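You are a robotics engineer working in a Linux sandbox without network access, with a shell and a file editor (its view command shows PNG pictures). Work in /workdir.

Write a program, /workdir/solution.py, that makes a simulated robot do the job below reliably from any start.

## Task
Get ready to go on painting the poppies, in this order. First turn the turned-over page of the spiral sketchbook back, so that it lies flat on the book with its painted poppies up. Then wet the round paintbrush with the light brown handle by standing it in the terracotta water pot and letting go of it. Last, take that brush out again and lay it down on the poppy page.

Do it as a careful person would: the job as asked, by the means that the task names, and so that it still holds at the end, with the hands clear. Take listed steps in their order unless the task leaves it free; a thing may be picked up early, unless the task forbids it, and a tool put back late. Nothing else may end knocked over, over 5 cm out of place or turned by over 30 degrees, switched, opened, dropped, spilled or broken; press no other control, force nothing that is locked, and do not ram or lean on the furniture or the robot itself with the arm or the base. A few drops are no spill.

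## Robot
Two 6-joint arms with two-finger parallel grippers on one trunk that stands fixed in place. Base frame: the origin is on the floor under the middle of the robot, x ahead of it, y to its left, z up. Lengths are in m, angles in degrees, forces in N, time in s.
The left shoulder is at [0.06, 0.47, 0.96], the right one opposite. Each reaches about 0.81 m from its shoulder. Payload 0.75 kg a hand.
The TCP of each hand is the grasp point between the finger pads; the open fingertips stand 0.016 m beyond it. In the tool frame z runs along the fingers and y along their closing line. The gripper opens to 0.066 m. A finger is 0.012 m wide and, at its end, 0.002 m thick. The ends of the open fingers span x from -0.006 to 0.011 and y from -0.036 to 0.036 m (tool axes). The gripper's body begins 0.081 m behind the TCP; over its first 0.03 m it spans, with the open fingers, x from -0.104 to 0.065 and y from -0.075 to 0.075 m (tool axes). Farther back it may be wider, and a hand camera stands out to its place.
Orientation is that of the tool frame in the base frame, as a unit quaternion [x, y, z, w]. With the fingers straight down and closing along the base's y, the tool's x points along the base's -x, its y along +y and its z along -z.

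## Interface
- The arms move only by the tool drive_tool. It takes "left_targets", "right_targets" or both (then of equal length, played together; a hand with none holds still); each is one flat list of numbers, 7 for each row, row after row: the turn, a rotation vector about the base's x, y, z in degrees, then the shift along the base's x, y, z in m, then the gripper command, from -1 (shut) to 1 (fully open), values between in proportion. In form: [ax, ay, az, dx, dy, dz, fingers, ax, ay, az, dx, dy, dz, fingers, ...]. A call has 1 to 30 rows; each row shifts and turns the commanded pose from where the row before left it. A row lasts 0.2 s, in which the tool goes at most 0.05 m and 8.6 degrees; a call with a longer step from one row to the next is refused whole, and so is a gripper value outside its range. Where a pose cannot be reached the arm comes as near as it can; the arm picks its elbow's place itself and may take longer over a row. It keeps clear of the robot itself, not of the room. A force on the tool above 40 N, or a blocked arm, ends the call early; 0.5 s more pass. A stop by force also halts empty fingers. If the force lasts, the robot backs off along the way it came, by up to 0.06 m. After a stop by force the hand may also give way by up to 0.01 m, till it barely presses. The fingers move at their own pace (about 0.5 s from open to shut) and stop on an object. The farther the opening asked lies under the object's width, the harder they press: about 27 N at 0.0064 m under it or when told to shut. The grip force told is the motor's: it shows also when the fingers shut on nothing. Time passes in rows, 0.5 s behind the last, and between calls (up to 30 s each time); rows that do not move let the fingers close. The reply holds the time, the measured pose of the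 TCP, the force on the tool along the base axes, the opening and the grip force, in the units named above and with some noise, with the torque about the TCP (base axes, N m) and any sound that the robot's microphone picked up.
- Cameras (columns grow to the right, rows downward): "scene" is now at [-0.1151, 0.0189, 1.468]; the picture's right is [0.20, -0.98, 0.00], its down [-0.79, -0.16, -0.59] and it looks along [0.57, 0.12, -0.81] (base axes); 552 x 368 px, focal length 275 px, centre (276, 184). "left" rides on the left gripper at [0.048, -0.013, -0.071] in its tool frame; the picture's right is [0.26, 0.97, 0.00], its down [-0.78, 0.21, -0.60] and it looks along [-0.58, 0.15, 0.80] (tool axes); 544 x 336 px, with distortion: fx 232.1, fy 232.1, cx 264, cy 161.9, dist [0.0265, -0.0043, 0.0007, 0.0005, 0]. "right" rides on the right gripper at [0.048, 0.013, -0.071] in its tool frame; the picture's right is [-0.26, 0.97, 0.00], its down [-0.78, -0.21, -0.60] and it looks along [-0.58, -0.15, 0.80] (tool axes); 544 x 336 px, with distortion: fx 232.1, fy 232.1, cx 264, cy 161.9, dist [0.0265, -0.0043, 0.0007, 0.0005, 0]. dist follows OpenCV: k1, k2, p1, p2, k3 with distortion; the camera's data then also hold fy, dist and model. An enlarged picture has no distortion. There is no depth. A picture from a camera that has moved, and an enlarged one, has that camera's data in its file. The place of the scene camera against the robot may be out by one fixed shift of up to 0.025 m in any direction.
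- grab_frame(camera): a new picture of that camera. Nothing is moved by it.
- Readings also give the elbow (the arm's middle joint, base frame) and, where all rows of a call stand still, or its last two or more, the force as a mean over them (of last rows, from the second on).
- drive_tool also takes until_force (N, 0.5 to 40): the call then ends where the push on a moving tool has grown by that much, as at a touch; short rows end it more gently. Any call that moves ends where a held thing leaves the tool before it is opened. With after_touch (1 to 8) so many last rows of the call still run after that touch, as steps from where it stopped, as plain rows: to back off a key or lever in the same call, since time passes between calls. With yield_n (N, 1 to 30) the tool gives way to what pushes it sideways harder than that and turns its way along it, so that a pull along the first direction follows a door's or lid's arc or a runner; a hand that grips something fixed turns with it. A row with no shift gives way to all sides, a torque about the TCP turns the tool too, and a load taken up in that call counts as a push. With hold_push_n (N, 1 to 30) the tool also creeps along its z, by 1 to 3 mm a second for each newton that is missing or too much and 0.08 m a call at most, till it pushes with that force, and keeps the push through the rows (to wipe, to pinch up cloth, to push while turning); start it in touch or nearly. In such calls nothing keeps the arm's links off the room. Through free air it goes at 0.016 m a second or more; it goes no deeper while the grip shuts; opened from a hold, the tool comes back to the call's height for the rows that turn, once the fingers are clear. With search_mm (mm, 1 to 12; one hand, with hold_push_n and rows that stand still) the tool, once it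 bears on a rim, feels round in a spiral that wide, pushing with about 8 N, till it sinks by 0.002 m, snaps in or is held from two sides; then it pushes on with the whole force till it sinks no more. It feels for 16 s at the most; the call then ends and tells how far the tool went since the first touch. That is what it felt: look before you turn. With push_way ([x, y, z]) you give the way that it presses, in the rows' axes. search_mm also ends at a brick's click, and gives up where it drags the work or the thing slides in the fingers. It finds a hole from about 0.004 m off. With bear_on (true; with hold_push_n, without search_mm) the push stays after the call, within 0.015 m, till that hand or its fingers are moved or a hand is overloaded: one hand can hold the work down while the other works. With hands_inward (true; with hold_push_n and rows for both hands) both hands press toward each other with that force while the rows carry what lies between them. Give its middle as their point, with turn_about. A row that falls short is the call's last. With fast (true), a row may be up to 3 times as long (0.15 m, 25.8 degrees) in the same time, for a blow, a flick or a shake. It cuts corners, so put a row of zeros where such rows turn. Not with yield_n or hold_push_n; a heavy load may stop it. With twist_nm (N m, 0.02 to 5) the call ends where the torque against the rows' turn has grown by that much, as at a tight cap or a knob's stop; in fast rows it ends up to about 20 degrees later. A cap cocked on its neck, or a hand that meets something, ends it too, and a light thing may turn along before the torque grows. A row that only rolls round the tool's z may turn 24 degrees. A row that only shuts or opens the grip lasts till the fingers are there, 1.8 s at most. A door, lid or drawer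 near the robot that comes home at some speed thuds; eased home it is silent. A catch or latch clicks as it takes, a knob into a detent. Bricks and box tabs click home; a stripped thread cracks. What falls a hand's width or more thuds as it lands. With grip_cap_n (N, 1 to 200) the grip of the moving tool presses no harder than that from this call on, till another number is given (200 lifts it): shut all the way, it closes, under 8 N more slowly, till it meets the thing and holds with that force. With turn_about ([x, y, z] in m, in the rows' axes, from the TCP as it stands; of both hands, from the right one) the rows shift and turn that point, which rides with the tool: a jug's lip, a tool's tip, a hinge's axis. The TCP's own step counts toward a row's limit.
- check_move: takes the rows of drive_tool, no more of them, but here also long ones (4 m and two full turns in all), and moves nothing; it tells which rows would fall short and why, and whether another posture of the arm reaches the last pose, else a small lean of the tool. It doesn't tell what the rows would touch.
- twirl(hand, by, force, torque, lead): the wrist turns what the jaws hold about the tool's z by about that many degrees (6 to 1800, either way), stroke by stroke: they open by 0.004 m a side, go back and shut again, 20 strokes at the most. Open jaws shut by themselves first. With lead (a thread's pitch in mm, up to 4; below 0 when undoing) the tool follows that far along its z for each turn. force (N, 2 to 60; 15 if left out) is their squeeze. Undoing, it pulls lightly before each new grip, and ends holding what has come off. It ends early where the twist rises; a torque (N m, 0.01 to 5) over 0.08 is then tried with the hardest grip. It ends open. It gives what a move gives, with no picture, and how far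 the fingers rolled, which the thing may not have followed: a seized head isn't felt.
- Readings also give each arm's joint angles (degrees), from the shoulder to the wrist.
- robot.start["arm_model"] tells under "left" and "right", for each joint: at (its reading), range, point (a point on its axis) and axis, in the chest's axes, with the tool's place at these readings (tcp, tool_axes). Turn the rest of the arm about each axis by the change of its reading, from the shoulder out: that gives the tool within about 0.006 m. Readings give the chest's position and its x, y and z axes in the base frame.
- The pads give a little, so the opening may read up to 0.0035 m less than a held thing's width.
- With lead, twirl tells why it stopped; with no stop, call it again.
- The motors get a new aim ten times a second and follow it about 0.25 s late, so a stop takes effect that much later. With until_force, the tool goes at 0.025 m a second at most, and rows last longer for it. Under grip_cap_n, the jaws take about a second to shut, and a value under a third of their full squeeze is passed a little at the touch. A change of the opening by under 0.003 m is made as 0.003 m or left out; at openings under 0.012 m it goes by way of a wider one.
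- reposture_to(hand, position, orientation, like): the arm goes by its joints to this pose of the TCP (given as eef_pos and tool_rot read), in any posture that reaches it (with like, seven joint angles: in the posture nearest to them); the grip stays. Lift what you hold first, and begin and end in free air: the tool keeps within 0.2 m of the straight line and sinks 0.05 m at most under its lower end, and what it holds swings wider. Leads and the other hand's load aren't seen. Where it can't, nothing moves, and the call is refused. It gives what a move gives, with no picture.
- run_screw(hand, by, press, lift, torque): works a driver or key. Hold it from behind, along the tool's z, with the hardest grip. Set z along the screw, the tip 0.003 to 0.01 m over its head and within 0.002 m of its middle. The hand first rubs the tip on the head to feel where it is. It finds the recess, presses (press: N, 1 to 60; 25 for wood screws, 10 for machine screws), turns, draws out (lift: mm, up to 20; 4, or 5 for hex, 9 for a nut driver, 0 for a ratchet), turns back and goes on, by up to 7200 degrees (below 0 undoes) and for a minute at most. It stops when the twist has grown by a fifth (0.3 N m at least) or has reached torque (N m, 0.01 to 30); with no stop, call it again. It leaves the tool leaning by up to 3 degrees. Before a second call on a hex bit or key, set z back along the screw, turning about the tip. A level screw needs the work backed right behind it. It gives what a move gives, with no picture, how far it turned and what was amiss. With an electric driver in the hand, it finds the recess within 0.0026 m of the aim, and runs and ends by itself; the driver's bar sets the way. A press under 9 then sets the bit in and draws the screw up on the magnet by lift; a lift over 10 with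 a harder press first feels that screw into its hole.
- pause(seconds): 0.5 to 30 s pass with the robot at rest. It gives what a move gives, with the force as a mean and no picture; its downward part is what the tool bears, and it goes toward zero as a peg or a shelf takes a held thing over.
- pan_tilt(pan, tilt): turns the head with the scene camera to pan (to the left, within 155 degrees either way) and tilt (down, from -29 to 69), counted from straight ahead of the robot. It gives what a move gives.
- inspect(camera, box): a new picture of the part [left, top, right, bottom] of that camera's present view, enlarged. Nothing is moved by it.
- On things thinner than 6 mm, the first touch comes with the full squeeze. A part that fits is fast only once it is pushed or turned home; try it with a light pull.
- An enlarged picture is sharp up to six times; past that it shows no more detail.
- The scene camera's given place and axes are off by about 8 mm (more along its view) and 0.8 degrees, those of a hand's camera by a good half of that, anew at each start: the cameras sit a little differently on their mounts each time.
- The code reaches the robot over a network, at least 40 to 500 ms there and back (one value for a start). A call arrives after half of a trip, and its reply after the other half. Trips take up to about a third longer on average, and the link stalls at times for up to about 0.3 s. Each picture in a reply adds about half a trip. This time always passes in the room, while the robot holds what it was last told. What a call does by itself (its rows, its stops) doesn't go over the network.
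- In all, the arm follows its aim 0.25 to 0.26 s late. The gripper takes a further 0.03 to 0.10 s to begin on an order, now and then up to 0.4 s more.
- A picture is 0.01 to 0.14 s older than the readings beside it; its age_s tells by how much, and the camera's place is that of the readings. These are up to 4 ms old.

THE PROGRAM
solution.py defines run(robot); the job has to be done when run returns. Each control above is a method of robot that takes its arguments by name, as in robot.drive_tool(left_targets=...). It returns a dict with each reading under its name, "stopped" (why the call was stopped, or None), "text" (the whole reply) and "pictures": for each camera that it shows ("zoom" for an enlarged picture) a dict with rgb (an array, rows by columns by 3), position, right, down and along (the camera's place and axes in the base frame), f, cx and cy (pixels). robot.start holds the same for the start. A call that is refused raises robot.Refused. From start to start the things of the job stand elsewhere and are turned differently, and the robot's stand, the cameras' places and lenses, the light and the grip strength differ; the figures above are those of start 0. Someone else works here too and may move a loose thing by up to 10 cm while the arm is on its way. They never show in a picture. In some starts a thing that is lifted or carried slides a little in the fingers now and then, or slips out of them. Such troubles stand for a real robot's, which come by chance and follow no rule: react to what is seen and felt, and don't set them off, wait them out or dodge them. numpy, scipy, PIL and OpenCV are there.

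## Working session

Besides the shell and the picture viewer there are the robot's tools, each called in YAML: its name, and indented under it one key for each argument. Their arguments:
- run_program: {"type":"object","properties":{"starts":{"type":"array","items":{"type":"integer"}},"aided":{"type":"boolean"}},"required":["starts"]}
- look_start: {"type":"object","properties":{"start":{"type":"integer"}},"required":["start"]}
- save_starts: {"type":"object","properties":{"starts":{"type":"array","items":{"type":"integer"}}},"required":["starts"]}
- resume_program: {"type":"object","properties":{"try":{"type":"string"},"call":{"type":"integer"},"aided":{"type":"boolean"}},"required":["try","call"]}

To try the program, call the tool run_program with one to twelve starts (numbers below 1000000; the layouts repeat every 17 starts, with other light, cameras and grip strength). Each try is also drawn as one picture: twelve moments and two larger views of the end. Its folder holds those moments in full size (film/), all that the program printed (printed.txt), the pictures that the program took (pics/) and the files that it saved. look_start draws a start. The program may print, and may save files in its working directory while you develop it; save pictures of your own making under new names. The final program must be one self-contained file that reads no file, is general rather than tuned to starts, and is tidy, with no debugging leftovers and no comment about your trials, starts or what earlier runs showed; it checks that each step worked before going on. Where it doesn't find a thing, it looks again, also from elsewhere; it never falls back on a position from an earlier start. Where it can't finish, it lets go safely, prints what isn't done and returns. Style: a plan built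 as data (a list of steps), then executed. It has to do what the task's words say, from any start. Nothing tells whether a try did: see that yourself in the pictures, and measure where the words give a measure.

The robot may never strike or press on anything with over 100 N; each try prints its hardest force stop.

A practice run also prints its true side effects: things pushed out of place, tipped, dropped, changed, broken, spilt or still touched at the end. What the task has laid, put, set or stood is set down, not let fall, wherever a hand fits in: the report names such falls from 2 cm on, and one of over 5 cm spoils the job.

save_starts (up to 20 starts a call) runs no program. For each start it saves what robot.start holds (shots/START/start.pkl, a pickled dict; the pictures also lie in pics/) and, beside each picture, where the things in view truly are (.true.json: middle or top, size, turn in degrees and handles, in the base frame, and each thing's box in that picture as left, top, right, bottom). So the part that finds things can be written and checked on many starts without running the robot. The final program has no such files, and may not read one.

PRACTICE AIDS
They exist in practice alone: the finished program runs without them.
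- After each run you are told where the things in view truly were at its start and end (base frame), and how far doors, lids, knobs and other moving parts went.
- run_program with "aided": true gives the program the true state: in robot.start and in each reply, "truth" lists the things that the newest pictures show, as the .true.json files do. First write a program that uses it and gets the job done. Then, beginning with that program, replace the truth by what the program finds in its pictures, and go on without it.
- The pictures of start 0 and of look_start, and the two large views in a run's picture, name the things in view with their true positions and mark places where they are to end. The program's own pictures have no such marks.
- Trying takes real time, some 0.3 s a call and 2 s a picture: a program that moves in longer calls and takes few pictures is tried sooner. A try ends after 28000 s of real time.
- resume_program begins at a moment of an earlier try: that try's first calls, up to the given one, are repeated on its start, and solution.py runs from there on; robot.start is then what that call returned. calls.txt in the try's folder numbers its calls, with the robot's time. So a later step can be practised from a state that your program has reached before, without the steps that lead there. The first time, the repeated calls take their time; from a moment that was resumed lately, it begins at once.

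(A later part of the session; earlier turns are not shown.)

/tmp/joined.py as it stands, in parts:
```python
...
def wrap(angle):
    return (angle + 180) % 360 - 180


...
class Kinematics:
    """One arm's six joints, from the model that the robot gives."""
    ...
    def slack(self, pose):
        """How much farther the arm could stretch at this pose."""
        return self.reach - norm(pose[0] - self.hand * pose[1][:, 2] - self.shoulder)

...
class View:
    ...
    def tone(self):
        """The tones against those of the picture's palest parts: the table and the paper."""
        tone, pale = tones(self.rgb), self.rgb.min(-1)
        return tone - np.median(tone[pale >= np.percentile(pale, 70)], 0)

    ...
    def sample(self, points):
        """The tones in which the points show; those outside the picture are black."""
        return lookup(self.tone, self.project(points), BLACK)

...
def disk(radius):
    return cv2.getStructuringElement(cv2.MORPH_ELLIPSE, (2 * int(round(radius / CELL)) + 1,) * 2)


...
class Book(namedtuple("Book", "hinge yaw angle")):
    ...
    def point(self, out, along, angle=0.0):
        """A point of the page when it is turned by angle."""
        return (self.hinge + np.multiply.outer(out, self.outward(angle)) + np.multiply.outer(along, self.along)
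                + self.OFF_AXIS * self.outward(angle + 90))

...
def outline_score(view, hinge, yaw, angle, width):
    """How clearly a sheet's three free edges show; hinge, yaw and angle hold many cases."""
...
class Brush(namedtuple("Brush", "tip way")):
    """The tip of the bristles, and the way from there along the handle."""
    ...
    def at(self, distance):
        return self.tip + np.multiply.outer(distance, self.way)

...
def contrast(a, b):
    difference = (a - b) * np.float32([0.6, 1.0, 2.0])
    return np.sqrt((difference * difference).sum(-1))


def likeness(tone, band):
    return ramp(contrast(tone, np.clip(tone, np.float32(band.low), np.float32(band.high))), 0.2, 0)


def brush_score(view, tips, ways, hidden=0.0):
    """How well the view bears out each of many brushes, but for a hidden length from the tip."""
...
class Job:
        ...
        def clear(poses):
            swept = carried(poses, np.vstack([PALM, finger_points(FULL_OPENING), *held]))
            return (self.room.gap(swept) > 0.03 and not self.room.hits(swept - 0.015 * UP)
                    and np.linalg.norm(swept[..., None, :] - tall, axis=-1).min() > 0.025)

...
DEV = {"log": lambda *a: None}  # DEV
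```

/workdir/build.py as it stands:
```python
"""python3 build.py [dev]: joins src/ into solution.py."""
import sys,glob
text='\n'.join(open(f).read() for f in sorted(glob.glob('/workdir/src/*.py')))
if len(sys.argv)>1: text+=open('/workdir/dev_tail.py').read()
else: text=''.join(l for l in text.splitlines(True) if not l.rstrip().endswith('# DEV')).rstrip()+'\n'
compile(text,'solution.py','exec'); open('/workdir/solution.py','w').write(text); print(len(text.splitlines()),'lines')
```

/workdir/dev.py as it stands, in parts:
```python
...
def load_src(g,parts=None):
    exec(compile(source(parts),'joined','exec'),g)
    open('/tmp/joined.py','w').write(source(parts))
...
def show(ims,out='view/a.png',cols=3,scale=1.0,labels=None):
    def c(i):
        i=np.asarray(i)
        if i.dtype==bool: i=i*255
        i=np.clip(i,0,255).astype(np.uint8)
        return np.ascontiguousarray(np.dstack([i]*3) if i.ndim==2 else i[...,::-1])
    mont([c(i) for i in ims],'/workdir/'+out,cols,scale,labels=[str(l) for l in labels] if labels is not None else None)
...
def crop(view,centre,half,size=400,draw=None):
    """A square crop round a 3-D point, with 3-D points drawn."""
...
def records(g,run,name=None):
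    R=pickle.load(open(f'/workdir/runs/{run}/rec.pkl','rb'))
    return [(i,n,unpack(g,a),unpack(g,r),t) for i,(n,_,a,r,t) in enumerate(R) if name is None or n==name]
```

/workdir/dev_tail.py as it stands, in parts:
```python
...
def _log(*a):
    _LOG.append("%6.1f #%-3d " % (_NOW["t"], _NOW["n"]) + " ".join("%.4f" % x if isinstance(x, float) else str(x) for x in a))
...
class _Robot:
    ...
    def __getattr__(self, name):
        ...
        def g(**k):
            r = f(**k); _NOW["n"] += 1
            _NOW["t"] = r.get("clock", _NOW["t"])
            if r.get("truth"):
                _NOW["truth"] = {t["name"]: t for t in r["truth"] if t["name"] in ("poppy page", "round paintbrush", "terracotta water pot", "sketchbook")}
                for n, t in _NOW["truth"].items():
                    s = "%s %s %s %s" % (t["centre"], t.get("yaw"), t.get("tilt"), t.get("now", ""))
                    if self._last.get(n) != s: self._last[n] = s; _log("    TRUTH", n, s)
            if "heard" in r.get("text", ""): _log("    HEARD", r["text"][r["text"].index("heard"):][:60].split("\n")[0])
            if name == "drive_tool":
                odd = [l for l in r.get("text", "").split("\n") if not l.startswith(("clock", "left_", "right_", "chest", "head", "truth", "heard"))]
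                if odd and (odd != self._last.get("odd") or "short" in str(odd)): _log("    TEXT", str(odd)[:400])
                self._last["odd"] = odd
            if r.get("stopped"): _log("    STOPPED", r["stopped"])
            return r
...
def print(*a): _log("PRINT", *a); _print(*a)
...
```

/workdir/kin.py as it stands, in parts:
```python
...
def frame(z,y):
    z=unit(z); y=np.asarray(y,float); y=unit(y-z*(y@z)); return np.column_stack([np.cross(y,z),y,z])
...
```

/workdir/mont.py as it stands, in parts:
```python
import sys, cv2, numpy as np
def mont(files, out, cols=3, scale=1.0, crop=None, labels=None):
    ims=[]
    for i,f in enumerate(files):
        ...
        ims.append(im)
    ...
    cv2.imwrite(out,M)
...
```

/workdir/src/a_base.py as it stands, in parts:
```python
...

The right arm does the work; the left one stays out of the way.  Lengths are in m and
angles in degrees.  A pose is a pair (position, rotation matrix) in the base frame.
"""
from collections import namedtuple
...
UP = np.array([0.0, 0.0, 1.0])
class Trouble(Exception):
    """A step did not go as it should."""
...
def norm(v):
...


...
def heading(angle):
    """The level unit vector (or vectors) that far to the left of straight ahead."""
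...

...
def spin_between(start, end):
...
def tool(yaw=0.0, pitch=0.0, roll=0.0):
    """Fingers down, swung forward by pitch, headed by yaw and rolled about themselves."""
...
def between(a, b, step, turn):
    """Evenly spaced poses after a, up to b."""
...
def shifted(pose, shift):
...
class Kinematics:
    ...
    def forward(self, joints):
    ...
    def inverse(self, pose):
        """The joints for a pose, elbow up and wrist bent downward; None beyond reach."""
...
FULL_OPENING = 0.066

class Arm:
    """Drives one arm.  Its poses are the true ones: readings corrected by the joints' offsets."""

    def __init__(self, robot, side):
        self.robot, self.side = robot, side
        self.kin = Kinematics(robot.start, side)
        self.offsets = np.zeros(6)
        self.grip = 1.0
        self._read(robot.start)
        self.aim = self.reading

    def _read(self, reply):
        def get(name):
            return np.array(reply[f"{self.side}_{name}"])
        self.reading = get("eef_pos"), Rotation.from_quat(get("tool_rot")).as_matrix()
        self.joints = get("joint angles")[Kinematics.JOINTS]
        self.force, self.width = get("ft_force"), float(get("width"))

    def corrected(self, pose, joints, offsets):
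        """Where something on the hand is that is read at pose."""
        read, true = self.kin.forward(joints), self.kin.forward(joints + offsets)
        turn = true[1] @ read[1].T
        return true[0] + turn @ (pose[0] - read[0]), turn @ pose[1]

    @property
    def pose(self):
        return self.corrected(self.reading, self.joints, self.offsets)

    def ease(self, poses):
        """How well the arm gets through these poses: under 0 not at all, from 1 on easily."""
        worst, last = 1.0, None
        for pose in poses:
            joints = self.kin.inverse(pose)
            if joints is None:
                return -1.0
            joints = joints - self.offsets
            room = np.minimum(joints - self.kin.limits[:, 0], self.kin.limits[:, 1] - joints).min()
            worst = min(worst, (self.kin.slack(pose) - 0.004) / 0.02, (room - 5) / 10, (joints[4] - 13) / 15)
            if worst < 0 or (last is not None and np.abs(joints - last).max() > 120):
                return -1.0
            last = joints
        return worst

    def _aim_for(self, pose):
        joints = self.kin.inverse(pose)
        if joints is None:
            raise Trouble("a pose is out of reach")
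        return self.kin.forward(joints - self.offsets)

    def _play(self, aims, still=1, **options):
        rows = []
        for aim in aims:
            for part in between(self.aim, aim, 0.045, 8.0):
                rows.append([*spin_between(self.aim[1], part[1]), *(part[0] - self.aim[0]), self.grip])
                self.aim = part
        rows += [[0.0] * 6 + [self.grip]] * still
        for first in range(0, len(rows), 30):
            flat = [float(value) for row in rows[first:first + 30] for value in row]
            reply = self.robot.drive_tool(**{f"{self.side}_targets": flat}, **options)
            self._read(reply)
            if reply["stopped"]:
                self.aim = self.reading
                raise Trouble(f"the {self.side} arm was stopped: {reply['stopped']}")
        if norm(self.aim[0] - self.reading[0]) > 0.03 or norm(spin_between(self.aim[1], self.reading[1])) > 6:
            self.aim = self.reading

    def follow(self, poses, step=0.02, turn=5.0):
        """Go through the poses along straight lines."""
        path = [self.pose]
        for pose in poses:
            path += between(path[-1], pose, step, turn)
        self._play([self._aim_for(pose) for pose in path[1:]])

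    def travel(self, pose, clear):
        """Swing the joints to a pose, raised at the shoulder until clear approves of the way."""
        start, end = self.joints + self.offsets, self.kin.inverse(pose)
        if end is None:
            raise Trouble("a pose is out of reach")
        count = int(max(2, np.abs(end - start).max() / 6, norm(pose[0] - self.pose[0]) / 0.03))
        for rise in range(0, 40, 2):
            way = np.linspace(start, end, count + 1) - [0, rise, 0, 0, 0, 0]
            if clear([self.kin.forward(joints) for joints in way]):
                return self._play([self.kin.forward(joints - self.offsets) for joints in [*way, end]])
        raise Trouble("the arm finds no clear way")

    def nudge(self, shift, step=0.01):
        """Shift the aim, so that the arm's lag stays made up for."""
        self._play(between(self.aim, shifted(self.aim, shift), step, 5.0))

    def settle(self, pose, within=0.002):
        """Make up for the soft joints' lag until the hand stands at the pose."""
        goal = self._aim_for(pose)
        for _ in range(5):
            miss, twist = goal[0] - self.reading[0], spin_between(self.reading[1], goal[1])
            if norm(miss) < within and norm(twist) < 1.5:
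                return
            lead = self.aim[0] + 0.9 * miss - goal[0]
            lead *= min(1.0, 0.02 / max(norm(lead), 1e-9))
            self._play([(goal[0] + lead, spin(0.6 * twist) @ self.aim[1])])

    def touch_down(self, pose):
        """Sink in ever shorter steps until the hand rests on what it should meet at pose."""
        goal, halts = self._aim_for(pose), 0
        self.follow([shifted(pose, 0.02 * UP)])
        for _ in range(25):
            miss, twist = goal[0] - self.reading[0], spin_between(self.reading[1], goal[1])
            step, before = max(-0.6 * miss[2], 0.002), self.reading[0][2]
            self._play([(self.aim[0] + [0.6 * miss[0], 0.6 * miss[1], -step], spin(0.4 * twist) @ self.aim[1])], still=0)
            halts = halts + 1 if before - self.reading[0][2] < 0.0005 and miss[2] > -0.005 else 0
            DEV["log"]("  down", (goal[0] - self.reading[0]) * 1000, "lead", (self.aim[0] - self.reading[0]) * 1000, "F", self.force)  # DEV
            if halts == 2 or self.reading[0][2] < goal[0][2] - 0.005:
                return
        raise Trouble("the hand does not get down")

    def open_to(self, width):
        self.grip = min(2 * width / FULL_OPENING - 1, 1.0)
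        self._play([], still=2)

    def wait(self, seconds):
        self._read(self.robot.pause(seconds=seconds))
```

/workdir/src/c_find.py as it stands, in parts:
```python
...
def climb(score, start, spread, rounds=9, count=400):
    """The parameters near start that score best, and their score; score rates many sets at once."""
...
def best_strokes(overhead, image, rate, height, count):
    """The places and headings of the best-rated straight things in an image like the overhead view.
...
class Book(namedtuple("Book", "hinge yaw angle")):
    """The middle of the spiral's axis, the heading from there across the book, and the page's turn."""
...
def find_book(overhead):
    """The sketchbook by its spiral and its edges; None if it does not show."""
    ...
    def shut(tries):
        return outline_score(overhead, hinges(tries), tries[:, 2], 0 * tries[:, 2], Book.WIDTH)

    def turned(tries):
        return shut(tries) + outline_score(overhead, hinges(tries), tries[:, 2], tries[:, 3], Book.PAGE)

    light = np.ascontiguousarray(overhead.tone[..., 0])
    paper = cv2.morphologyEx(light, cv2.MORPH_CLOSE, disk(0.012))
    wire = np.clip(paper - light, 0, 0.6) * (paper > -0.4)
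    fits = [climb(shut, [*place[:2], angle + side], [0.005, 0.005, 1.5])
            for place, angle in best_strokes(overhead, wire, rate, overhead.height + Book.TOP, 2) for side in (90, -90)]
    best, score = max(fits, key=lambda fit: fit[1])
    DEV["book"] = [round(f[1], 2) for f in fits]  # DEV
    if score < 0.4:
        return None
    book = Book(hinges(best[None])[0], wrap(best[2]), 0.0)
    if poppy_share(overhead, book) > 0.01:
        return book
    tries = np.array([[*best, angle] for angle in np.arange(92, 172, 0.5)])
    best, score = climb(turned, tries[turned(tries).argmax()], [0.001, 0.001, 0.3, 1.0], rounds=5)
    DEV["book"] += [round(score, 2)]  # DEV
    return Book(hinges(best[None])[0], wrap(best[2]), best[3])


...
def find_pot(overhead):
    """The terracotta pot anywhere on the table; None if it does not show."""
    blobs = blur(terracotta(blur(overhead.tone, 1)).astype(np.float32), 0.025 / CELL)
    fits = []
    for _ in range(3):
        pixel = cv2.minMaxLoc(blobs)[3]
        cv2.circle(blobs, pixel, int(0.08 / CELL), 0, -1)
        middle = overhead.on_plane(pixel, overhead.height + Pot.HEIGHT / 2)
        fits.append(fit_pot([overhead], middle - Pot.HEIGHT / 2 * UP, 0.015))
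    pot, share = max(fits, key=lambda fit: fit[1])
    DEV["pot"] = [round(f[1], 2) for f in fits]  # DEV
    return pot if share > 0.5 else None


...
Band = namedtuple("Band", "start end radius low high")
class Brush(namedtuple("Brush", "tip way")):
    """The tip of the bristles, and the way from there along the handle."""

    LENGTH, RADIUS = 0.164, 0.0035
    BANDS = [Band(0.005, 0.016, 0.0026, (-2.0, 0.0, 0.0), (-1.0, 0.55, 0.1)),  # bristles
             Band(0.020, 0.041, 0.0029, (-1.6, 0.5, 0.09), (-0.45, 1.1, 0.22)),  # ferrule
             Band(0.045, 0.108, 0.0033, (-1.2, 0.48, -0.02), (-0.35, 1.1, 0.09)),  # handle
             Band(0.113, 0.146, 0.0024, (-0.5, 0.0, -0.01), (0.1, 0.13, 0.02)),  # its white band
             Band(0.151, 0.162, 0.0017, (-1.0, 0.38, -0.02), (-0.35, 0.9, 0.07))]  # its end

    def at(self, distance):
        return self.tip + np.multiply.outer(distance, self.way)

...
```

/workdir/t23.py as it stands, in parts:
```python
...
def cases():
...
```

```bash
cd /workdir && python3 - <<'E'
import re
s=open('src/a_base.py').read()
s=s.replace('''        if norm(self.aim[0] - self.reading[0]) > 0.03 or norm(spin_between(self.aim[1], self.reading[1])) > 6:
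            self.aim = self.reading
''','')
open('src/a_base.py','w').write(s)
s=open('dev_tail.py').read()
s=s.replace('''if not l.startswith(("clock", "left_", "right_", "chest", "head", "truth", "heard"))]''','''if not l.startswith(("clock", "left_", "right_", "chest", "head", "truth", "heard", "left joints", "right joints"))]''')
s=s.replace('''if odd and (odd != self._last.get("odd") or "short" in str(odd)): _log''','''if odd: _log''')
open('dev_tail.py','w').write(s)
E
python3 build.py dev && cat >> solution.py <<'E'

def _run(robot):
    arm = Arm(robot, "right"); out = []
    pos, rot = np.array([0.5, -0.45, 1.0]), tool()
    r = robot.reposture_to(hand="right", position=[float(v) for v in pos], orientation=[float(v) for v in Rotation.from_matrix(rot).as_quat()], like=[float(v) for v in robot.start["right_joint angles"]])
    arm._read(r); arm.aim = pos, rot
    for d in ([.04, 0, 0], [.15, 0, 0], [-.15, 0, 0], [0, 0, -.04], [0, 0, .5], [0, 0, -.5], [0, 0, -.02]):
        arm.nudge(np.array(d), step=0.03)
        _log(d, "read", arm.reading[0] * 1000, "mm", (arm.aim[0] - arm.reading[0]) * 1000, spin_between(arm.reading[1], arm.aim[1]))
E
```

```text
1566 lines
```

run_program:
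  starts: [3]
  aided: true

```text
start 3: the program crashed; ended at 15 s after 7 calls; force stops 1, the hardest at 40 N; side effects: water pot is still touched; picture: runs/015_start3/film.png
truly, at the start (base frame, m): poppy page middle [0.487, 0.155, 0.811], turned to 152.0 degrees (shut 0.0, open 160.0); round paintbrush middle [0.652, -0.24, 0.753], turned -90.0 degrees; terracotta water pot middle [0.513, -0.347, 0.795], turned 43.0 degrees; sketchbook middle [0.584, -0.022, 0.761], turned -61.0 degrees
truly, at the end (base frame, m): poppy page middle [0.487, 0.155, 0.811], turned to 152.0 degrees (shut 0.0, open 160.0); terracotta water pot middle [0.513, -0.347, 0.795], turned 43.0 degrees; sketchbook middle [0.584, -0.022, 0.761], turned -61.0 degrees; cordless hair dryer middle [0.589, -0.54, 0.779], turned -90.0 degrees; poppy study card middle [0.75, -0.33, 0.75], turned -86.0 degrees; sponge middle [0.785, -0.56, 0.766]; blank watercolour card middle [0.88, -0.34, 0.75], turned -93.0 degrees
truly, parts that move: poppy page turns from 0 (shut) to 160 (open) degrees: 152 at the start, 152 to 152 on the way, 152 at the end
Traceback (most recent call last):
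  File "solution.py", line 1562, in run
    try: _run(_Robot(robot))
         ~~~~^^^^^^^^^^^^^^^
  File "solution.py", line 1574, in _run
    arm.nudge(np.array(d), step=0.03)
    ~~~~~~~~~^^^^^^^^^^^^^^^^^^^^^^^^
  File "solution.py", line 227, in nudge
    self._play(between(self.aim, shifted(self.aim, shift), step, 5.0))
    ~~~~~~~~~~^^^^^^^^^^^^^^^^^^^^^^^^^^^^^^^^^^^^^^^^^^^^^^^^^^^^^^^^
  File "solution.py", line 1551, in _play1
    try: return _play0(self, aims, *a, **k)
                ~~~~~~^^^^^^^^^^^^^^^^^^^^^
  File "solution.py", line 204, in _play
    raise Trouble(f"the {self.side} arm was stopped: {reply['stopped']}")
<run_path>.Trouble: the right arm was stopped: stopped in row 17 (right hand): the force on the tool passed its limit at 40 N (the readings are from after the stop); the commanded pose is now the measured one
```

```bash
cd /workdir && grep -v TRUTH runs/015_start3/log.txt | cut -c1-520
```

```text
   3.2 #2   [0.04, 0, 0] read [ 537.7 -449.2  993.4] mm [ 2.3 -0.8  6.6] [-0.1 -0.8  0.2]
   4.8 #3       TEXT ['right hand out of reach, approached as far as the arm can: row 4 (row 4: the arm is stretched; short by 0.025 m and 0.0 degrees)']
   4.8 #3   [0.15, 0, 0] read [ 615.5 -449.   992.9] mm [74.5 -1.   7.1] [-0.1 -0.9  0.2]
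   7.2 #4   [-0.15, 0, 0] read [ 465.9 -451.9  984.7] mm [74.1  1.9 15.3] [-0.1 -2.3  0.1]
   8.6 #5   [0, 0, -0.04] read [ 464.1 -450.4  957.3] mm [75.9  0.4  2.7] [-0.1 -0.7  0.2]
  11.2 #6       TEXT ['right hand out of reach, approached as far as the arm can: row 9 (row 9: joint 5 at its end (1 is at the shoulder); short by 0.03 m and 0.0 degrees)']
  11.2 #6   [0, 0, 0.5] read [ 466.8 -449.7 1190.8] mm [ 73.2  -0.3 269.2] [-0.1 -0.7  0.1]
  15.3 #7       TEXT ['stops so far: 1, the hardest at 40 N', 'stopped in row 17 (right hand): the force on the tool passed its limit at 40 N (the readings are from after the stop); the commanded pose is now the measured one']
  15.3 #7       STOPPED stopped in row 17 (right hand): the force on the tool passed its limit at 40 N (the readings are from after the stop); the commanded pose is now the measured one
  15.3 #7   Traceback (most recent call last):
  File "solution.py", line 1562, in run
    try: _run(_Robot(robot))
         ~~~~^^^^^^^^^^^^^^^
  File "solution.py", line 1574, in _run
    arm.nudge(np.array(d), step=0.03)
    ~~~~~~~~~^^^^^^^^^^^^^^^^^^^^^^^^
  File "solution.py", line 227, in nudge
    self._play(between(self.aim, shifted(self.aim, shift), step, 5.0))
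    ~~~~~~~~~~^^^^^^^^^^^^^^^^^^^^^^^^^^^^^^^^^^^^^^^^^^^^^^^^^^^^^^^^
  File "solution.py", line 1551, in _play1
    try: return _play0(self, aims, *a, **k)
                ~~~~~~^^^^^^^^^^^^^^^^^^^^^
  File "solution.py", line 204, in _play
    raise Trouble(f"the {self.side} arm was stopped: {reply['stopped']}")
<run_path>.Trouble: the right arm was stopped: stopped in row 17 (right hand): the force on the tool passed its limit at 40 N (the readings are from after the stop); the commanded pose is now the measured one
```

```bash
cd /workdir && cat > t24.py <<'E'
from dev import *
load_src(globals())
np.set_printoptions(precision=2,suppress=True,linewidth=200)
def bands(view,b):
    out=[]
    across=view.across(b.tip[None,None],b.way[None,None])
    for band in Brush.BANDS:
        d=np.linspace(band.start,band.end,2+int((band.end-band.start)/0.005)); line=b.at(d)[None]
        l,il,ir,r=(view.sample(line+o*across) for o in (-band.radius-0.0018,-0.35*band.radius,0.35*band.radius,band.radius+0.0018))
        inner=(il+ir)/2; like=likeness(inner,band); e=np.minimum(contrast(l,il),contrast(r,ir))
        out.append('like %.2f edge %.2f tone %s'%(like.mean(),(e/(e+0.15)).mean(),np.median(inner[0],0)))
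    return out
if __name__=='__main__':
  ims=[];lab=[]
  for i,n,a,r,t in records(globals(),'011_start13'):
    if i in (12,27,28,35,41):
        for v in a[0]:
            b=r[0]; print(i,type(v).__name__,'%.2f'%brush_score(v,b.tip[None],b.way[None])[0]); print('   '+'\n   '.join(bands(v,b)))
            ims.append(crop(v,b.middle,0.1,340,draw=b.at(np.array([0,.164])))); lab.append(i)
  show(ims,cols=4,labels=lab)
E
python3 t24.py; python3 - <<'E'
import sys; sys.path.insert(0,'/workdir')
from dev import *
load_src(globals())
st,_=pickle.load(open('/workdir/runs/015_start3/lag.pkl','rb'))
k=Kinematics(st,'right'); print(k.reach,k.hand,k.limits.tolist(),k.slack((np.array([0.618,-0.45,1.0]),tool())))
E
```

```text
12 Overhead 0.61
   like 1.00 edge 0.77 tone [-1.11  0.13  0.05]
   like 0.93 edge 0.76 tone [-0.52  0.57  0.1 ]
   like 0.99 edge 0.78 tone [-0.55  0.58  0.  ]
   like 0.98 edge 0.48 tone [ 0.02  0.04 -0.01]
   like 0.81 edge 0.69 tone [-0.42  0.42  0.01]
27 Overhead 0.45
   like 0.00 edge 0.73 tone [-0.74  0.52 -0.1 ]
   like 0.88 edge 0.73 tone [-0.48  0.56  0.1 ]
   like 0.98 edge 0.78 tone [-0.59  0.59  0.01]
   like 1.00 edge 0.45 tone [-0.01  0.04 -0.01]
   like 0.98 edge 0.71 tone [-0.45  0.39 -0.01]
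28 View 0.34
   like 0.00 edge 0.00 tone [-3.  0.  0.]
   like 0.00 edge 0.00 tone [-3.  0.  0.]
   like 0.57 edge 0.42 tone [-0.62  0.55  0.01]
   like 1.00 edge 0.52 tone [0.04 0.04 0.  ]
   like 1.00 edge 0.81 tone [-0.56  0.64  0.03]
28 View 0.01
   like 0.89 edge 0.49 tone [-1.74  0.   -0.  ]
   like 0.00 edge 0.37 tone [-1.57 -0.04  0.01]
   like 0.00 edge 0.40 tone [-1.7  -0.04  0.01]
   like 0.00 edge 0.21 tone [-1.37 -0.05 -0.01]
   like 0.00 edge 0.23 tone [-1.5  -0.05  0.  ]
35 Overhead 0.37
   like 0.06 edge 0.68 tone [-0.8   0.59 -0.13]
   like 0.58 edge 0.66 tone [-0.42  0.45  0.07]
   like 1.00 edge 0.73 tone [-0.54  0.59  0.  ]
   like 0.97 edge 0.33 tone [-0.04  0.06 -0.01]
   like 0.94 edge 0.72 tone [-0.47  0.44 -0.01]
41 View 0.46
   like 0.35 edge 0.70 tone [-0.81  0.59  0.1 ]
   like 0.69 edge 0.70 tone [-0.66  0.67  0.05]
   like 0.93 edge 0.72 tone [-0.7   0.68  0.04]
   like 0.93 edge 0.48 tone [-0.01 -0.02 -0.  ]
   like 1.00 edge 0.78 tone [-0.52  0.6   0.03]
41 View 0.29
   like 0.72 edge 0.35 tone [-1.64 -0.06 -0.01]
   like 0.17 edge 0.46 tone [-1.6  -0.01 -0.  ]
   like 0.48 edge 0.53 tone [-0.95  0.46  0.01]
   like 0.71 edge 0.43 tone [-0.02 -0.01  0.  ]
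   like 1.00 edge 0.76 tone [-0.46  0.45 -0.01]
0.6058378613884706 0.19981131099159724 [[-175.0, 175.0], [-104.0, 70.0], [2.0, 178.0], [-175.0, 175.0], [-105.0, 126.0], [-175.0, 175.0]] -0.0019276014831116628
```

View /workdir/view/a.png

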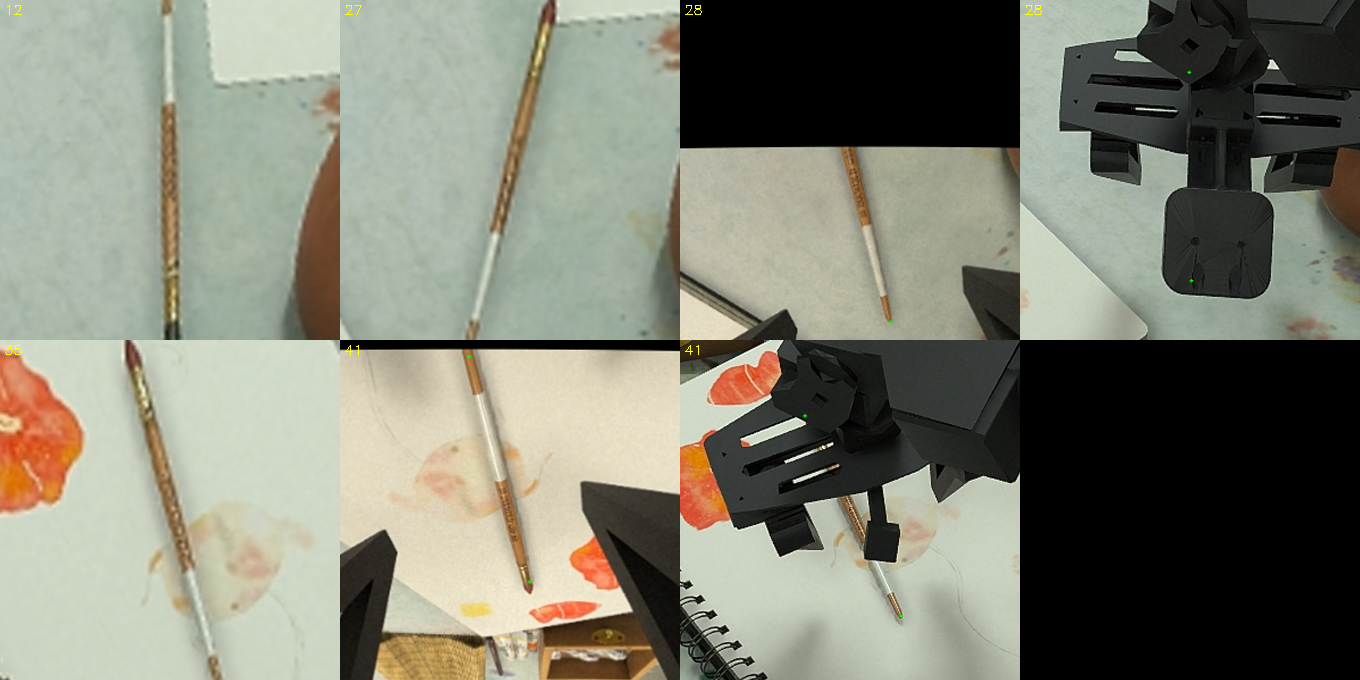

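```bash
cd /workdir && cp -r src src_v1 && python3 - <<'E'
s=open('src/a_base.py').read()
head=s[:s.index('class Arm:')]
head=head.replace('''The right arm does the work; the left one stays out of the way.  Lengths are in m and
angles in degrees.  A pose is a pair (position, rotation matrix) in the base frame.
''','''The left hand raises the page; the right hand brings it down and handles the brush.
Lengths are in m and angles in degrees.  A pose is a pair (position, rotation matrix)
in the base frame.
''')
arm='''class Arm:
    """Drives one arm.  Its poses are the true ones: readings corrected by the joints' offsets."""

    # How far each soft joint's aim must lead it, while its angle falls and while it rises.
    LEADS = np.array([[-0.15, -2.0, -1.0, -0.2, -0.3, -0.2], [0.15, -0.2, 0.0, 0.2, 0.3, 0.2]])

    def __init__(self, robot, side):
        self.robot, self.side = robot, side
        self.kin = Kinematics(robot.start, side)
        self.offsets = np.zeros(6)
        self.grip = 1.0
        self._read(robot.start)
        self._aim_at(self.reading)

    def _read(self, reply):
        def get(name):
            return np.array(reply[f"{self.side}_{name}"])
        self.reading = get("eef_pos"), Rotation.from_quat(get("tool_rot")).as_matrix()
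        self.joints, self.width = get("joint angles")[Kinematics.JOINTS], float(get("width"))
        self.force = get("ft_force")  # DEV

    def _aim_at(self, pose):
        """Note that the robot now aims at this pose."""
        self.aim, self.goal, self.lead = pose, self.joints, np.zeros(6)

    def corrected(self, pose, joints, offsets):
        """Where something on the hand is that is read at pose."""
        read, true = self.kin.forward(joints), self.kin.forward(joints + offsets)
        turn = true[1] @ read[1].T
        return true[0] + turn @ (pose[0] - read[0]), turn @ pose[1]

    @property
    def pose(self):
        return self.corrected(self.reading, self.joints, self.offsets)

    def ease(self, poses):
        """How well the arm gets through these poses: under 0 not at all, from 1 on easily."""
        worst, last = 1.0, None
        for pose in poses:
            joints = self.kin.inverse(pose)
            if joints is None:
                return -1.0
            joints = joints - self.offsets
            room = np.minimum(joints - self.kin.limits[:, 0], self.kin.limits[:, 1] - joints).min()
            worst = min(worst, (self.kin.slack(pose) - 0.004) / 0.02, (room - 5) / 10, (joints[4] - 13) / 15)
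            if worst < 0 or (last is not None and np.abs(joints - last).max() > 120):
                return -1.0
            last = joints
        return worst

    def _joints_for(self, pose):
        joints = self.kin.inverse(pose)
        if joints is None:
            raise Trouble("a pose is out of reach")
        return joints - self.offsets

    def _play(self, aims, still=1):
        rows = []
        for aim in aims:
            for part in between(self.aim, aim, 0.045, 8.0):
                rows.append([*spin_between(self.aim[1], part[1]), *(part[0] - self.aim[0]), self.grip])
                self.aim = part
        rows += [[0.0] * 6 + [self.grip]] * still
        for first in range(0, len(rows), 30):
            flat = [float(value) for row in rows[first:first + 30] for value in row]
            reply = self.robot.drive_tool(**{f"{self.side}_targets": flat})
            self._read(reply)
            if reply["stopped"] or "out of reach" in reply["text"]:
                self._aim_at(self.reading)
                raise Trouble(f"the {self.side} arm did not get through: {reply['stopped'] or 'out of reach'}")

    def _move(self, way, still=1):
        """Take the joints through these readings, each aimed ahead by its friction."""
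        aims = []
        for goal in way:
            self.lead = np.clip(self.lead + 10 * (goal - self.goal),
                                np.minimum(self.LEADS[0], self.lead), np.maximum(self.LEADS[1], self.lead))
            self.goal = goal
            aims.append(self.kin.forward(goal + self.lead))
        self._play(aims, still)

    def park(self, pose):
        """Go to a pose in free air, after which the robot's aim is known exactly."""
        like = np.insert(self.kin.inverse(pose), 2, 0.0)
        self._read(self.robot.reposture_to(hand=self.side, position=pose[0].tolist(), like=like.tolist(),
                                           orientation=Rotation.from_matrix(pose[1]).as_quat().tolist()))
        self._aim_at(pose)

    def follow(self, poses, step=0.02):
        """Go through the poses along straight lines."""
        path = [self.kin.forward(self.goal + self.offsets)]
        for pose in poses:
            path += between(path[-1], pose, step, 5.0)
        self._move([self._joints_for(pose) for pose in path[1:]])

    def travel(self, pose, clear):
        """Swing the joints to a pose, raised at the shoulder until clear approves of the way."""
        start, end = self.joints, self._joints_for(pose)
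        count = int(max(2, np.abs(end - start).max() / 6, norm(pose[0] - self.pose[0]) / 0.03))
        for rise in range(0, 40, 2):
            way = np.linspace(start, end, count + 1) - [0, rise, 0, 0, 0, 0]
            if clear([self.kin.forward(joints + self.offsets) for joints in way]):
                self.goal, self.lead = start, np.clip(self.lead, *self.LEADS)
                return self._move([*way, end])
        raise Trouble("the arm finds no clear way")

    def settle(self, pose, within=0.002):
        """Make up for what is left of the joints' lag, until the hand stands at the pose."""
        self.goal = self._joints_for(pose)
        for _ in range(4):
            if norm(pose[0] - self.pose[0]) < within and norm(spin_between(pose[1], self.pose[1])) < 1:
                return
            miss = self.goal - self.joints
            pushed = np.clip(self.lead + 0.8 * miss, self.LEADS[0] - 1, self.LEADS[1] + 1)
            self.lead = np.clip(self.lead + 5 * miss, np.minimum(self.LEADS[0], pushed), np.maximum(self.LEADS[1], pushed))
            self._move([self.goal])

    def touch_down(self, pose):
        """Sink in short steps until the hand rests on what it should meet at pose."""
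        self.follow([shifted(pose, 0.014 * UP)], step=0.015)
        self.settle(shifted(pose, 0.014 * UP))
        for height in np.arange(0.008, -0.012, -0.0025):
            self._move([self._joints_for(shifted(pose, height * UP))], still=0)
            left = self.pose[0][2] - pose[0][2]
            DEV["log"]("  down", height * 1000, (self.pose[0] - pose[0]) * 1000, "F", self.force)  # DEV
            if left - height > 0.004:
                break
        if left > 0.007:
            raise Trouble("the hand meets something on its way down")

    def open_to(self, width):
        self.grip = min(2 * width / FULL_OPENING - 1, 1.0)
        self._play([], still=2)

    def wait(self, seconds):
        self._read(self.robot.pause(seconds=seconds))
'''
open('src/a_base.py','w').write(head+arm)

s=open('src/c_find.py').read()
s=s.replace("Band(0.005, 0.016, 0.0026, (-2.0, 0.0, 0.0), (-1.0, 0.55, 0.1)),  # bristles","Band(0.005, 0.016, 0.0026, (-2.0, 0.0, -0.2), (-0.8, 0.8, 0.1)),  # bristles, dry or wet")
old=s[s.index("    fits = [climb(shut, [*place[:2], angle + side]"):s.index('    DEV["book"] = ')]
new='''    fits = []
    for (place, angle), side in product(best_strokes(overhead, wire, rate, overhead.height + Book.TOP, 3), (90, -90)):
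        tries = np.array([[*(place + along * heading(angle) + out * heading(angle + side))[:2], angle + side + slew]
                          for along in np.arange(-0.06, 0.061, 0.004) for out in np.arange(-0.012, 0.013, 0.003)
                          for slew in (-3, -1.5, 0, 1.5, 3)])
        fits.append(climb(shut, tries[shut(tries).argmax()], [0.002, 0.002, 0.7], rounds=6, count=200))
    best, score = max(fits, key=lambda fit: fit[1])
'''
s=s.replace(old,new).replace("    if score < 0.4:\n        return None\n    book = Book","    if score < 0.55:\n        return None\n    book = Book")
open('src/c_find.py','w').write(s)
E
cat > t25.py <<'E'
from t23 import *
for run,i,o,r,t in cases():
    t0=time.time(); b=find_book(o); h=np.array(t['sketchbook']['centre'])-0.1*heading(-61)
    print(run,i,DEV['book'],b and (((b.hinge-h)*1000).round(),round(float(b.yaw),1),round(float(b.angle),1)),t.get('poppy page',{}).get('now'),'%.1fs'%(time.time()-t0))
E
python3 t25.py
```

```text
010_start0 0 [0.33, 0.81, 0.38, 0.68, 0.43, 0.49, 1.4] (array([ 6., -5.,  0.]), -61.5, 149.3) 152.0 0.7s
010_start0 1 [0.35, 0.84, 0.35, 0.48, 0.35, 0.72, 1.59] (array([ 1., -5., -1.]), -61.0, 150.1) 152.0 0.7s
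010_start0 6 [0.31, 0.83, 0.33, 0.72, 0.28, 0.23, 1.61] (array([ 1., -5., -1.]), -61.1, 150.0) 152.0 0.5s
010_start0 7 [0.47, 0.84, 0.41, 0.84, 0.26, 0.38] (array([ 3., -4., -1.]), -61.3, 0.0) -0.0 0.6s
010_start0 22 [0.49, 0.66, 0.41, 0.63, 0.34, 0.33] (array([ 3., -4., -1.]), -61.4, 0.0) -0.0 0.5s
010_start0 23 [0.47, 0.84, 0.45, 0.84, 0.26, 0.38] (array([ 2., -4., -1.]), -61.2, 0.0) -0.0 0.7s
011_start7 0 [0.37, 0.67, 0.39, 0.67, 0.39, 0.65, 1.23] (array([-19.,   5.,   0.]), -62.1, 145.2) 152.0 0.7s
011_start7 2 [0.34, 0.83, 0.51, 0.55, 0.36, 0.77, 1.64] (array([4., 1., 0.]), -61.2, 150.9) 152.0 0.7s
011_start7 7 [0.31, 0.83, 0.35, 0.76, 0.34, 0.41, 1.64] (array([4., 0., 0.]), -61.3, 151.4) 152.0 0.5s
011_start7 8 [0.46, 0.84, 0.46, 0.84, 0.05, 0.47] (array([6., 2., 0.]), -61.6, 0.0) -0.0 0.6s
011_start7 22 [0.47, 0.67, 0.07, 0.41, 0.27, 0.44] (array([6., 2., 0.]), -61.6, 0.0) -0.0 0.5s
011_start7 24 [0.05, 0.43, 0.06, 0.42, 0.05, 0.43] None -0.0 0.5s
011_start10 0 [0.39, 0.82, 0.37, 0.82, 0.53, 0.67, 1.46] (array([-7., 10.,  0.]), -61.2, 151.2) 152.0 0.7s
011_start10 2 [0.4, 0.82, 0.36, 0.82, 0.58, 0.66, 1.58] (array([-14.,   7.,  -0.]), -60.1, 150.4) 152.0 0.7s
011_start10 7 [0.36, 0.83, 0.35, 0.83, 0.39, 0.69, 1.59] (array([-14.,   7.,  -0.]), -60.2, 150.4) 152.0 0.5s
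011_start10 8 [0.49, 0.83, 0.43, 0.83, 0.15, 0.52] (array([-12.,   8.,  -0.]), -60.8, 0.0) -0.0 0.7s
011_start10 22 [0.48, 0.78, 0.44, 0.3, 0.26, 0.37] (array([-12.,   8.,  -0.]), -60.7, 0.0) -0.0 0.5s
011_start10 23 [0.49, 0.83, 0.44, 0.83, 0.15, 0.49] (array([-12.,   8.,  -0.]), -60.8, 0.0) -0.0 0.7s
011_start10 30 [0.48, 0.6, 0.26, 0.36, 0.31, 0.42] (array([-12.,   8.,  -0.]), -61.0, 0.0) -0.0 0.5s
011_start13 0 [0.34, 0.66, 0.51, 0.68, 0.52, 0.68, 0.97] (array([ 71., 225.,   0.]), -0.1, 129.8) 152.0 0.7s
011_start13 2 [0.34, 0.83, 0.36, 0.81, 0.41, 0.67, 1.61] (array([-8.,  3., -2.]), -60.0, 150.0) 152.0 0.7s
011_start13 7 [0.3, 0.83, 0.34, 0.8, 0.38, 0.35, 1.61] (array([-8.,  3., -2.]), -60.1, 150.0) 152.0 0.5s
011_start13 8 [0.46, 0.84, 0.41, 0.84, 0.26, 0.38] (array([-5.,  4., -2.]), -60.7, 0.0) -0.0 0.7s
011_start13 22 [0.46, 0.76, 0.4, 0.76, 0.27, 0.38] (array([-5.,  4., -2.]), -60.8, 0.0) -0.0 0.5s
011_start13 23 [0.46, 0.84, 0.41, 0.84, 0.26, 0.38] (array([-6.,  4., -2.]), -60.7, 0.0) -0.0 0.6s
011_start13 30 [0.46, 0.7, 0.44, 0.7, 0.27, 0.34] (array([-4.,  4., -2.]), -61.1, 0.0) -0.0 0.4s
011_start13 31 [0.49, 0.84, 0.41, 0.84, 0.26, 0.37] (array([-6.,  4., -2.]), -60.1, 0.0) -0.0 0.6s
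011_start13 36 [0.49, 0.84, 0.41, 0.84, 0.27, 0.38] (array([-6.,  4., -2.]), -60.2, 0.0) -0.0 0.6s
011_start13 42 [0.43, 0.85, 0.45, 0.85, 0.27, 0.38] (array([-1.,  7., -2.]), -63.6, 0.0) -0.0 0.6s
011_start13 49 [0.44, 0.68, 0.47, 0.68, 0.05, 0.46] (array([-0.,  6., -2.]), -64.2, 0.0) -0.0 0.5s
011_start13 50 [0.45, 0.84, 0.46, 0.84, 0.15, 0.47] (array([-2.,  6., -2.]), -63.2, 0.0) -0.0 0.6s
```

```bash
cd /workdir && cat > t26.py <<'E'
from t23 import *
def rings(view,book,pitch):
    out,along=np.meshgrid(np.linspace(-0.006,0.012,7),np.arange(-0.14,0.128,0.002))
    a,b,c=(view.sample(book.point(out,along+k*pitch/2))[...,0] for k in (0,1,2))
    return np.mean(np.abs(a-b)+np.abs(b-c))/2-np.mean(np.abs(a-c))
def cands(o):
    def hinges(tries): return np.column_stack([tries[:, :2], np.full(len(tries), o.height + Book.AXIS)])
    def shut(tries): return outline_score(o, hinges(tries), tries[:, 2], 0 * tries[:, 2], Book.WIDTH)
    light = np.ascontiguousarray(o.tone[..., 0]); paper = cv2.morphologyEx(light, cv2.MORPH_CLOSE, disk(0.012))
    wire = np.clip(paper - light, 0, 0.6) * (paper > -0.4); fits=[]
    for (place, angle), side in product(best_strokes(o, wire, rate, o.height + Book.TOP, 4), (90, -90)):
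        tries = np.array([[*(place + along * heading(angle) + out * heading(angle + side))[:2], angle + side + slew]
                          for along in np.arange(-0.06, 0.061, 0.004) for out in np.arange(-0.012, 0.013, 0.003) for slew in (-3, -1.5, 0, 1.5, 3)])
        b,s=climb(shut, tries[shut(tries).argmax()], [0.002, 0.002, 0.7], rounds=6, count=200); fits.append((Book(hinges(b[None])[0],b[2],0.),s))
    return fits
if __name__=='__main__':
  for k,(run,i,o,r,t) in enumerate(cases()):
    f=sorted(cands(o),key=lambda x:-x[1]); h=np.array(t['sketchbook']['centre'])-0.1*heading(-61)
    if k in (1,3): print([(round(p*1000,1),round(float(rings(o,f[0][0],p)),3)) for p in np.arange(0.010,0.0151,0.0005).tolist()])
    print(run,i,' '.join('%s%.2f/%.3f'%('*' if norm(b.hinge-h)<0.03 and abs(wrap(b.yaw+61))<5 else '',s,rings(o,b,0.0127)) for b,s in f if s>0.45))
E
python3 t26.py
```

```text
010_start0 0 *0.81/0.209 *0.68/0.261 0.54/-0.016 0.49/-0.010 0.48/-0.032
[(10.0, 0.112), (10.5, 0.135), (11.0, 0.169), (11.5, 0.21), (12.0, 0.256), (12.5, 0.29), (13.0, 0.287), (13.5, 0.254), (14.0, 0.206), (14.5, 0.168), (15.0, 0.135)]
010_start0 1 *0.84/0.294 *0.72/0.245 *0.48/0.173 0.46/-0.021
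010_start0 6 *0.83/0.248 *0.72/0.239
[(10.0, 0.099), (10.5, 0.128), (11.0, 0.162), (11.5, 0.204), (12.0, 0.249), (12.5, 0.284), (13.0, 0.283), (13.5, 0.246), (14.0, 0.197), (14.5, 0.155), (15.0, 0.123)]
010_start0 7 *0.84/0.288 *0.84/0.287 0.47/0.169
010_start0 22 *0.66/0.275 *0.63/-0.074 0.49/0.125
010_start0 23 *0.84/0.293 *0.84/0.294 0.47/0.175
011_start7 0 *0.67/0.193 *0.67/0.204 *0.65/0.213 0.58/-0.021 0.57/-0.025
011_start7 2 *0.83/0.280 *0.77/0.270 0.55/-0.019 0.51/-0.026
011_start7 7 *0.83/0.264 *0.76/0.246 0.51/-0.031
011_start7 8 *0.84/0.293 *0.84/0.294 0.47/-0.150 0.46/0.174 0.46/0.037
011_start7 22 *0.67/0.276 0.47/0.130
011_start7 24 
011_start10 0 *0.82/0.254 *0.82/0.258 0.67/-0.025 0.67/-0.025 0.55/-0.029 0.53/-0.019
011_start10 2 *0.82/0.299 *0.82/0.297 0.66/-0.023 0.58/-0.030 0.49/-0.045
011_start10 7 *0.83/0.262 *0.83/0.263 *0.69/0.226
011_start10 8 *0.83/0.296 *0.83/0.292 0.52/-0.039 0.49/0.216 0.49/-0.055
011_start10 22 *0.78/0.296 0.48/-0.008
011_start10 23 *0.83/0.300 *0.83/0.296 0.49/-0.052 0.49/0.221 0.48/-0.053
011_start10 30 *0.60/0.271 0.48/-0.015
011_start13 0 0.68/-0.028 0.68/-0.031 0.66/0.229 0.52/-0.026 0.51/-0.032
011_start13 2 *0.83/0.276 *0.81/0.265 0.67/-0.017 0.66/-0.029 0.51/-0.029
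011_start13 7 *0.83/0.253 *0.80/0.242
011_start13 8 *0.84/0.303 *0.84/0.302 0.53/-0.107 0.46/0.049
011_start13 22 *0.76/0.267 *0.76/0.267 0.46/0.050
011_start13 23 *0.84/0.303 *0.84/0.302 0.46/0.050
011_start13 30 *0.70/0.256 *0.70/0.257 0.46/0.067
011_start13 31 *0.84/0.291 *0.84/0.292 0.49/0.085
011_start13 36 *0.84/0.291 *0.84/0.291 0.49/0.085
011_start13 42 *0.85/0.325 *0.85/0.325 0.47/-0.047 0.45/0.007
011_start13 49 *0.68/0.259 *0.68/0.258 0.47/0.070 0.46/-0.131
011_start13 50 *0.84/0.318 *0.84/0.316 0.47/-0.045 0.46/0.076
```

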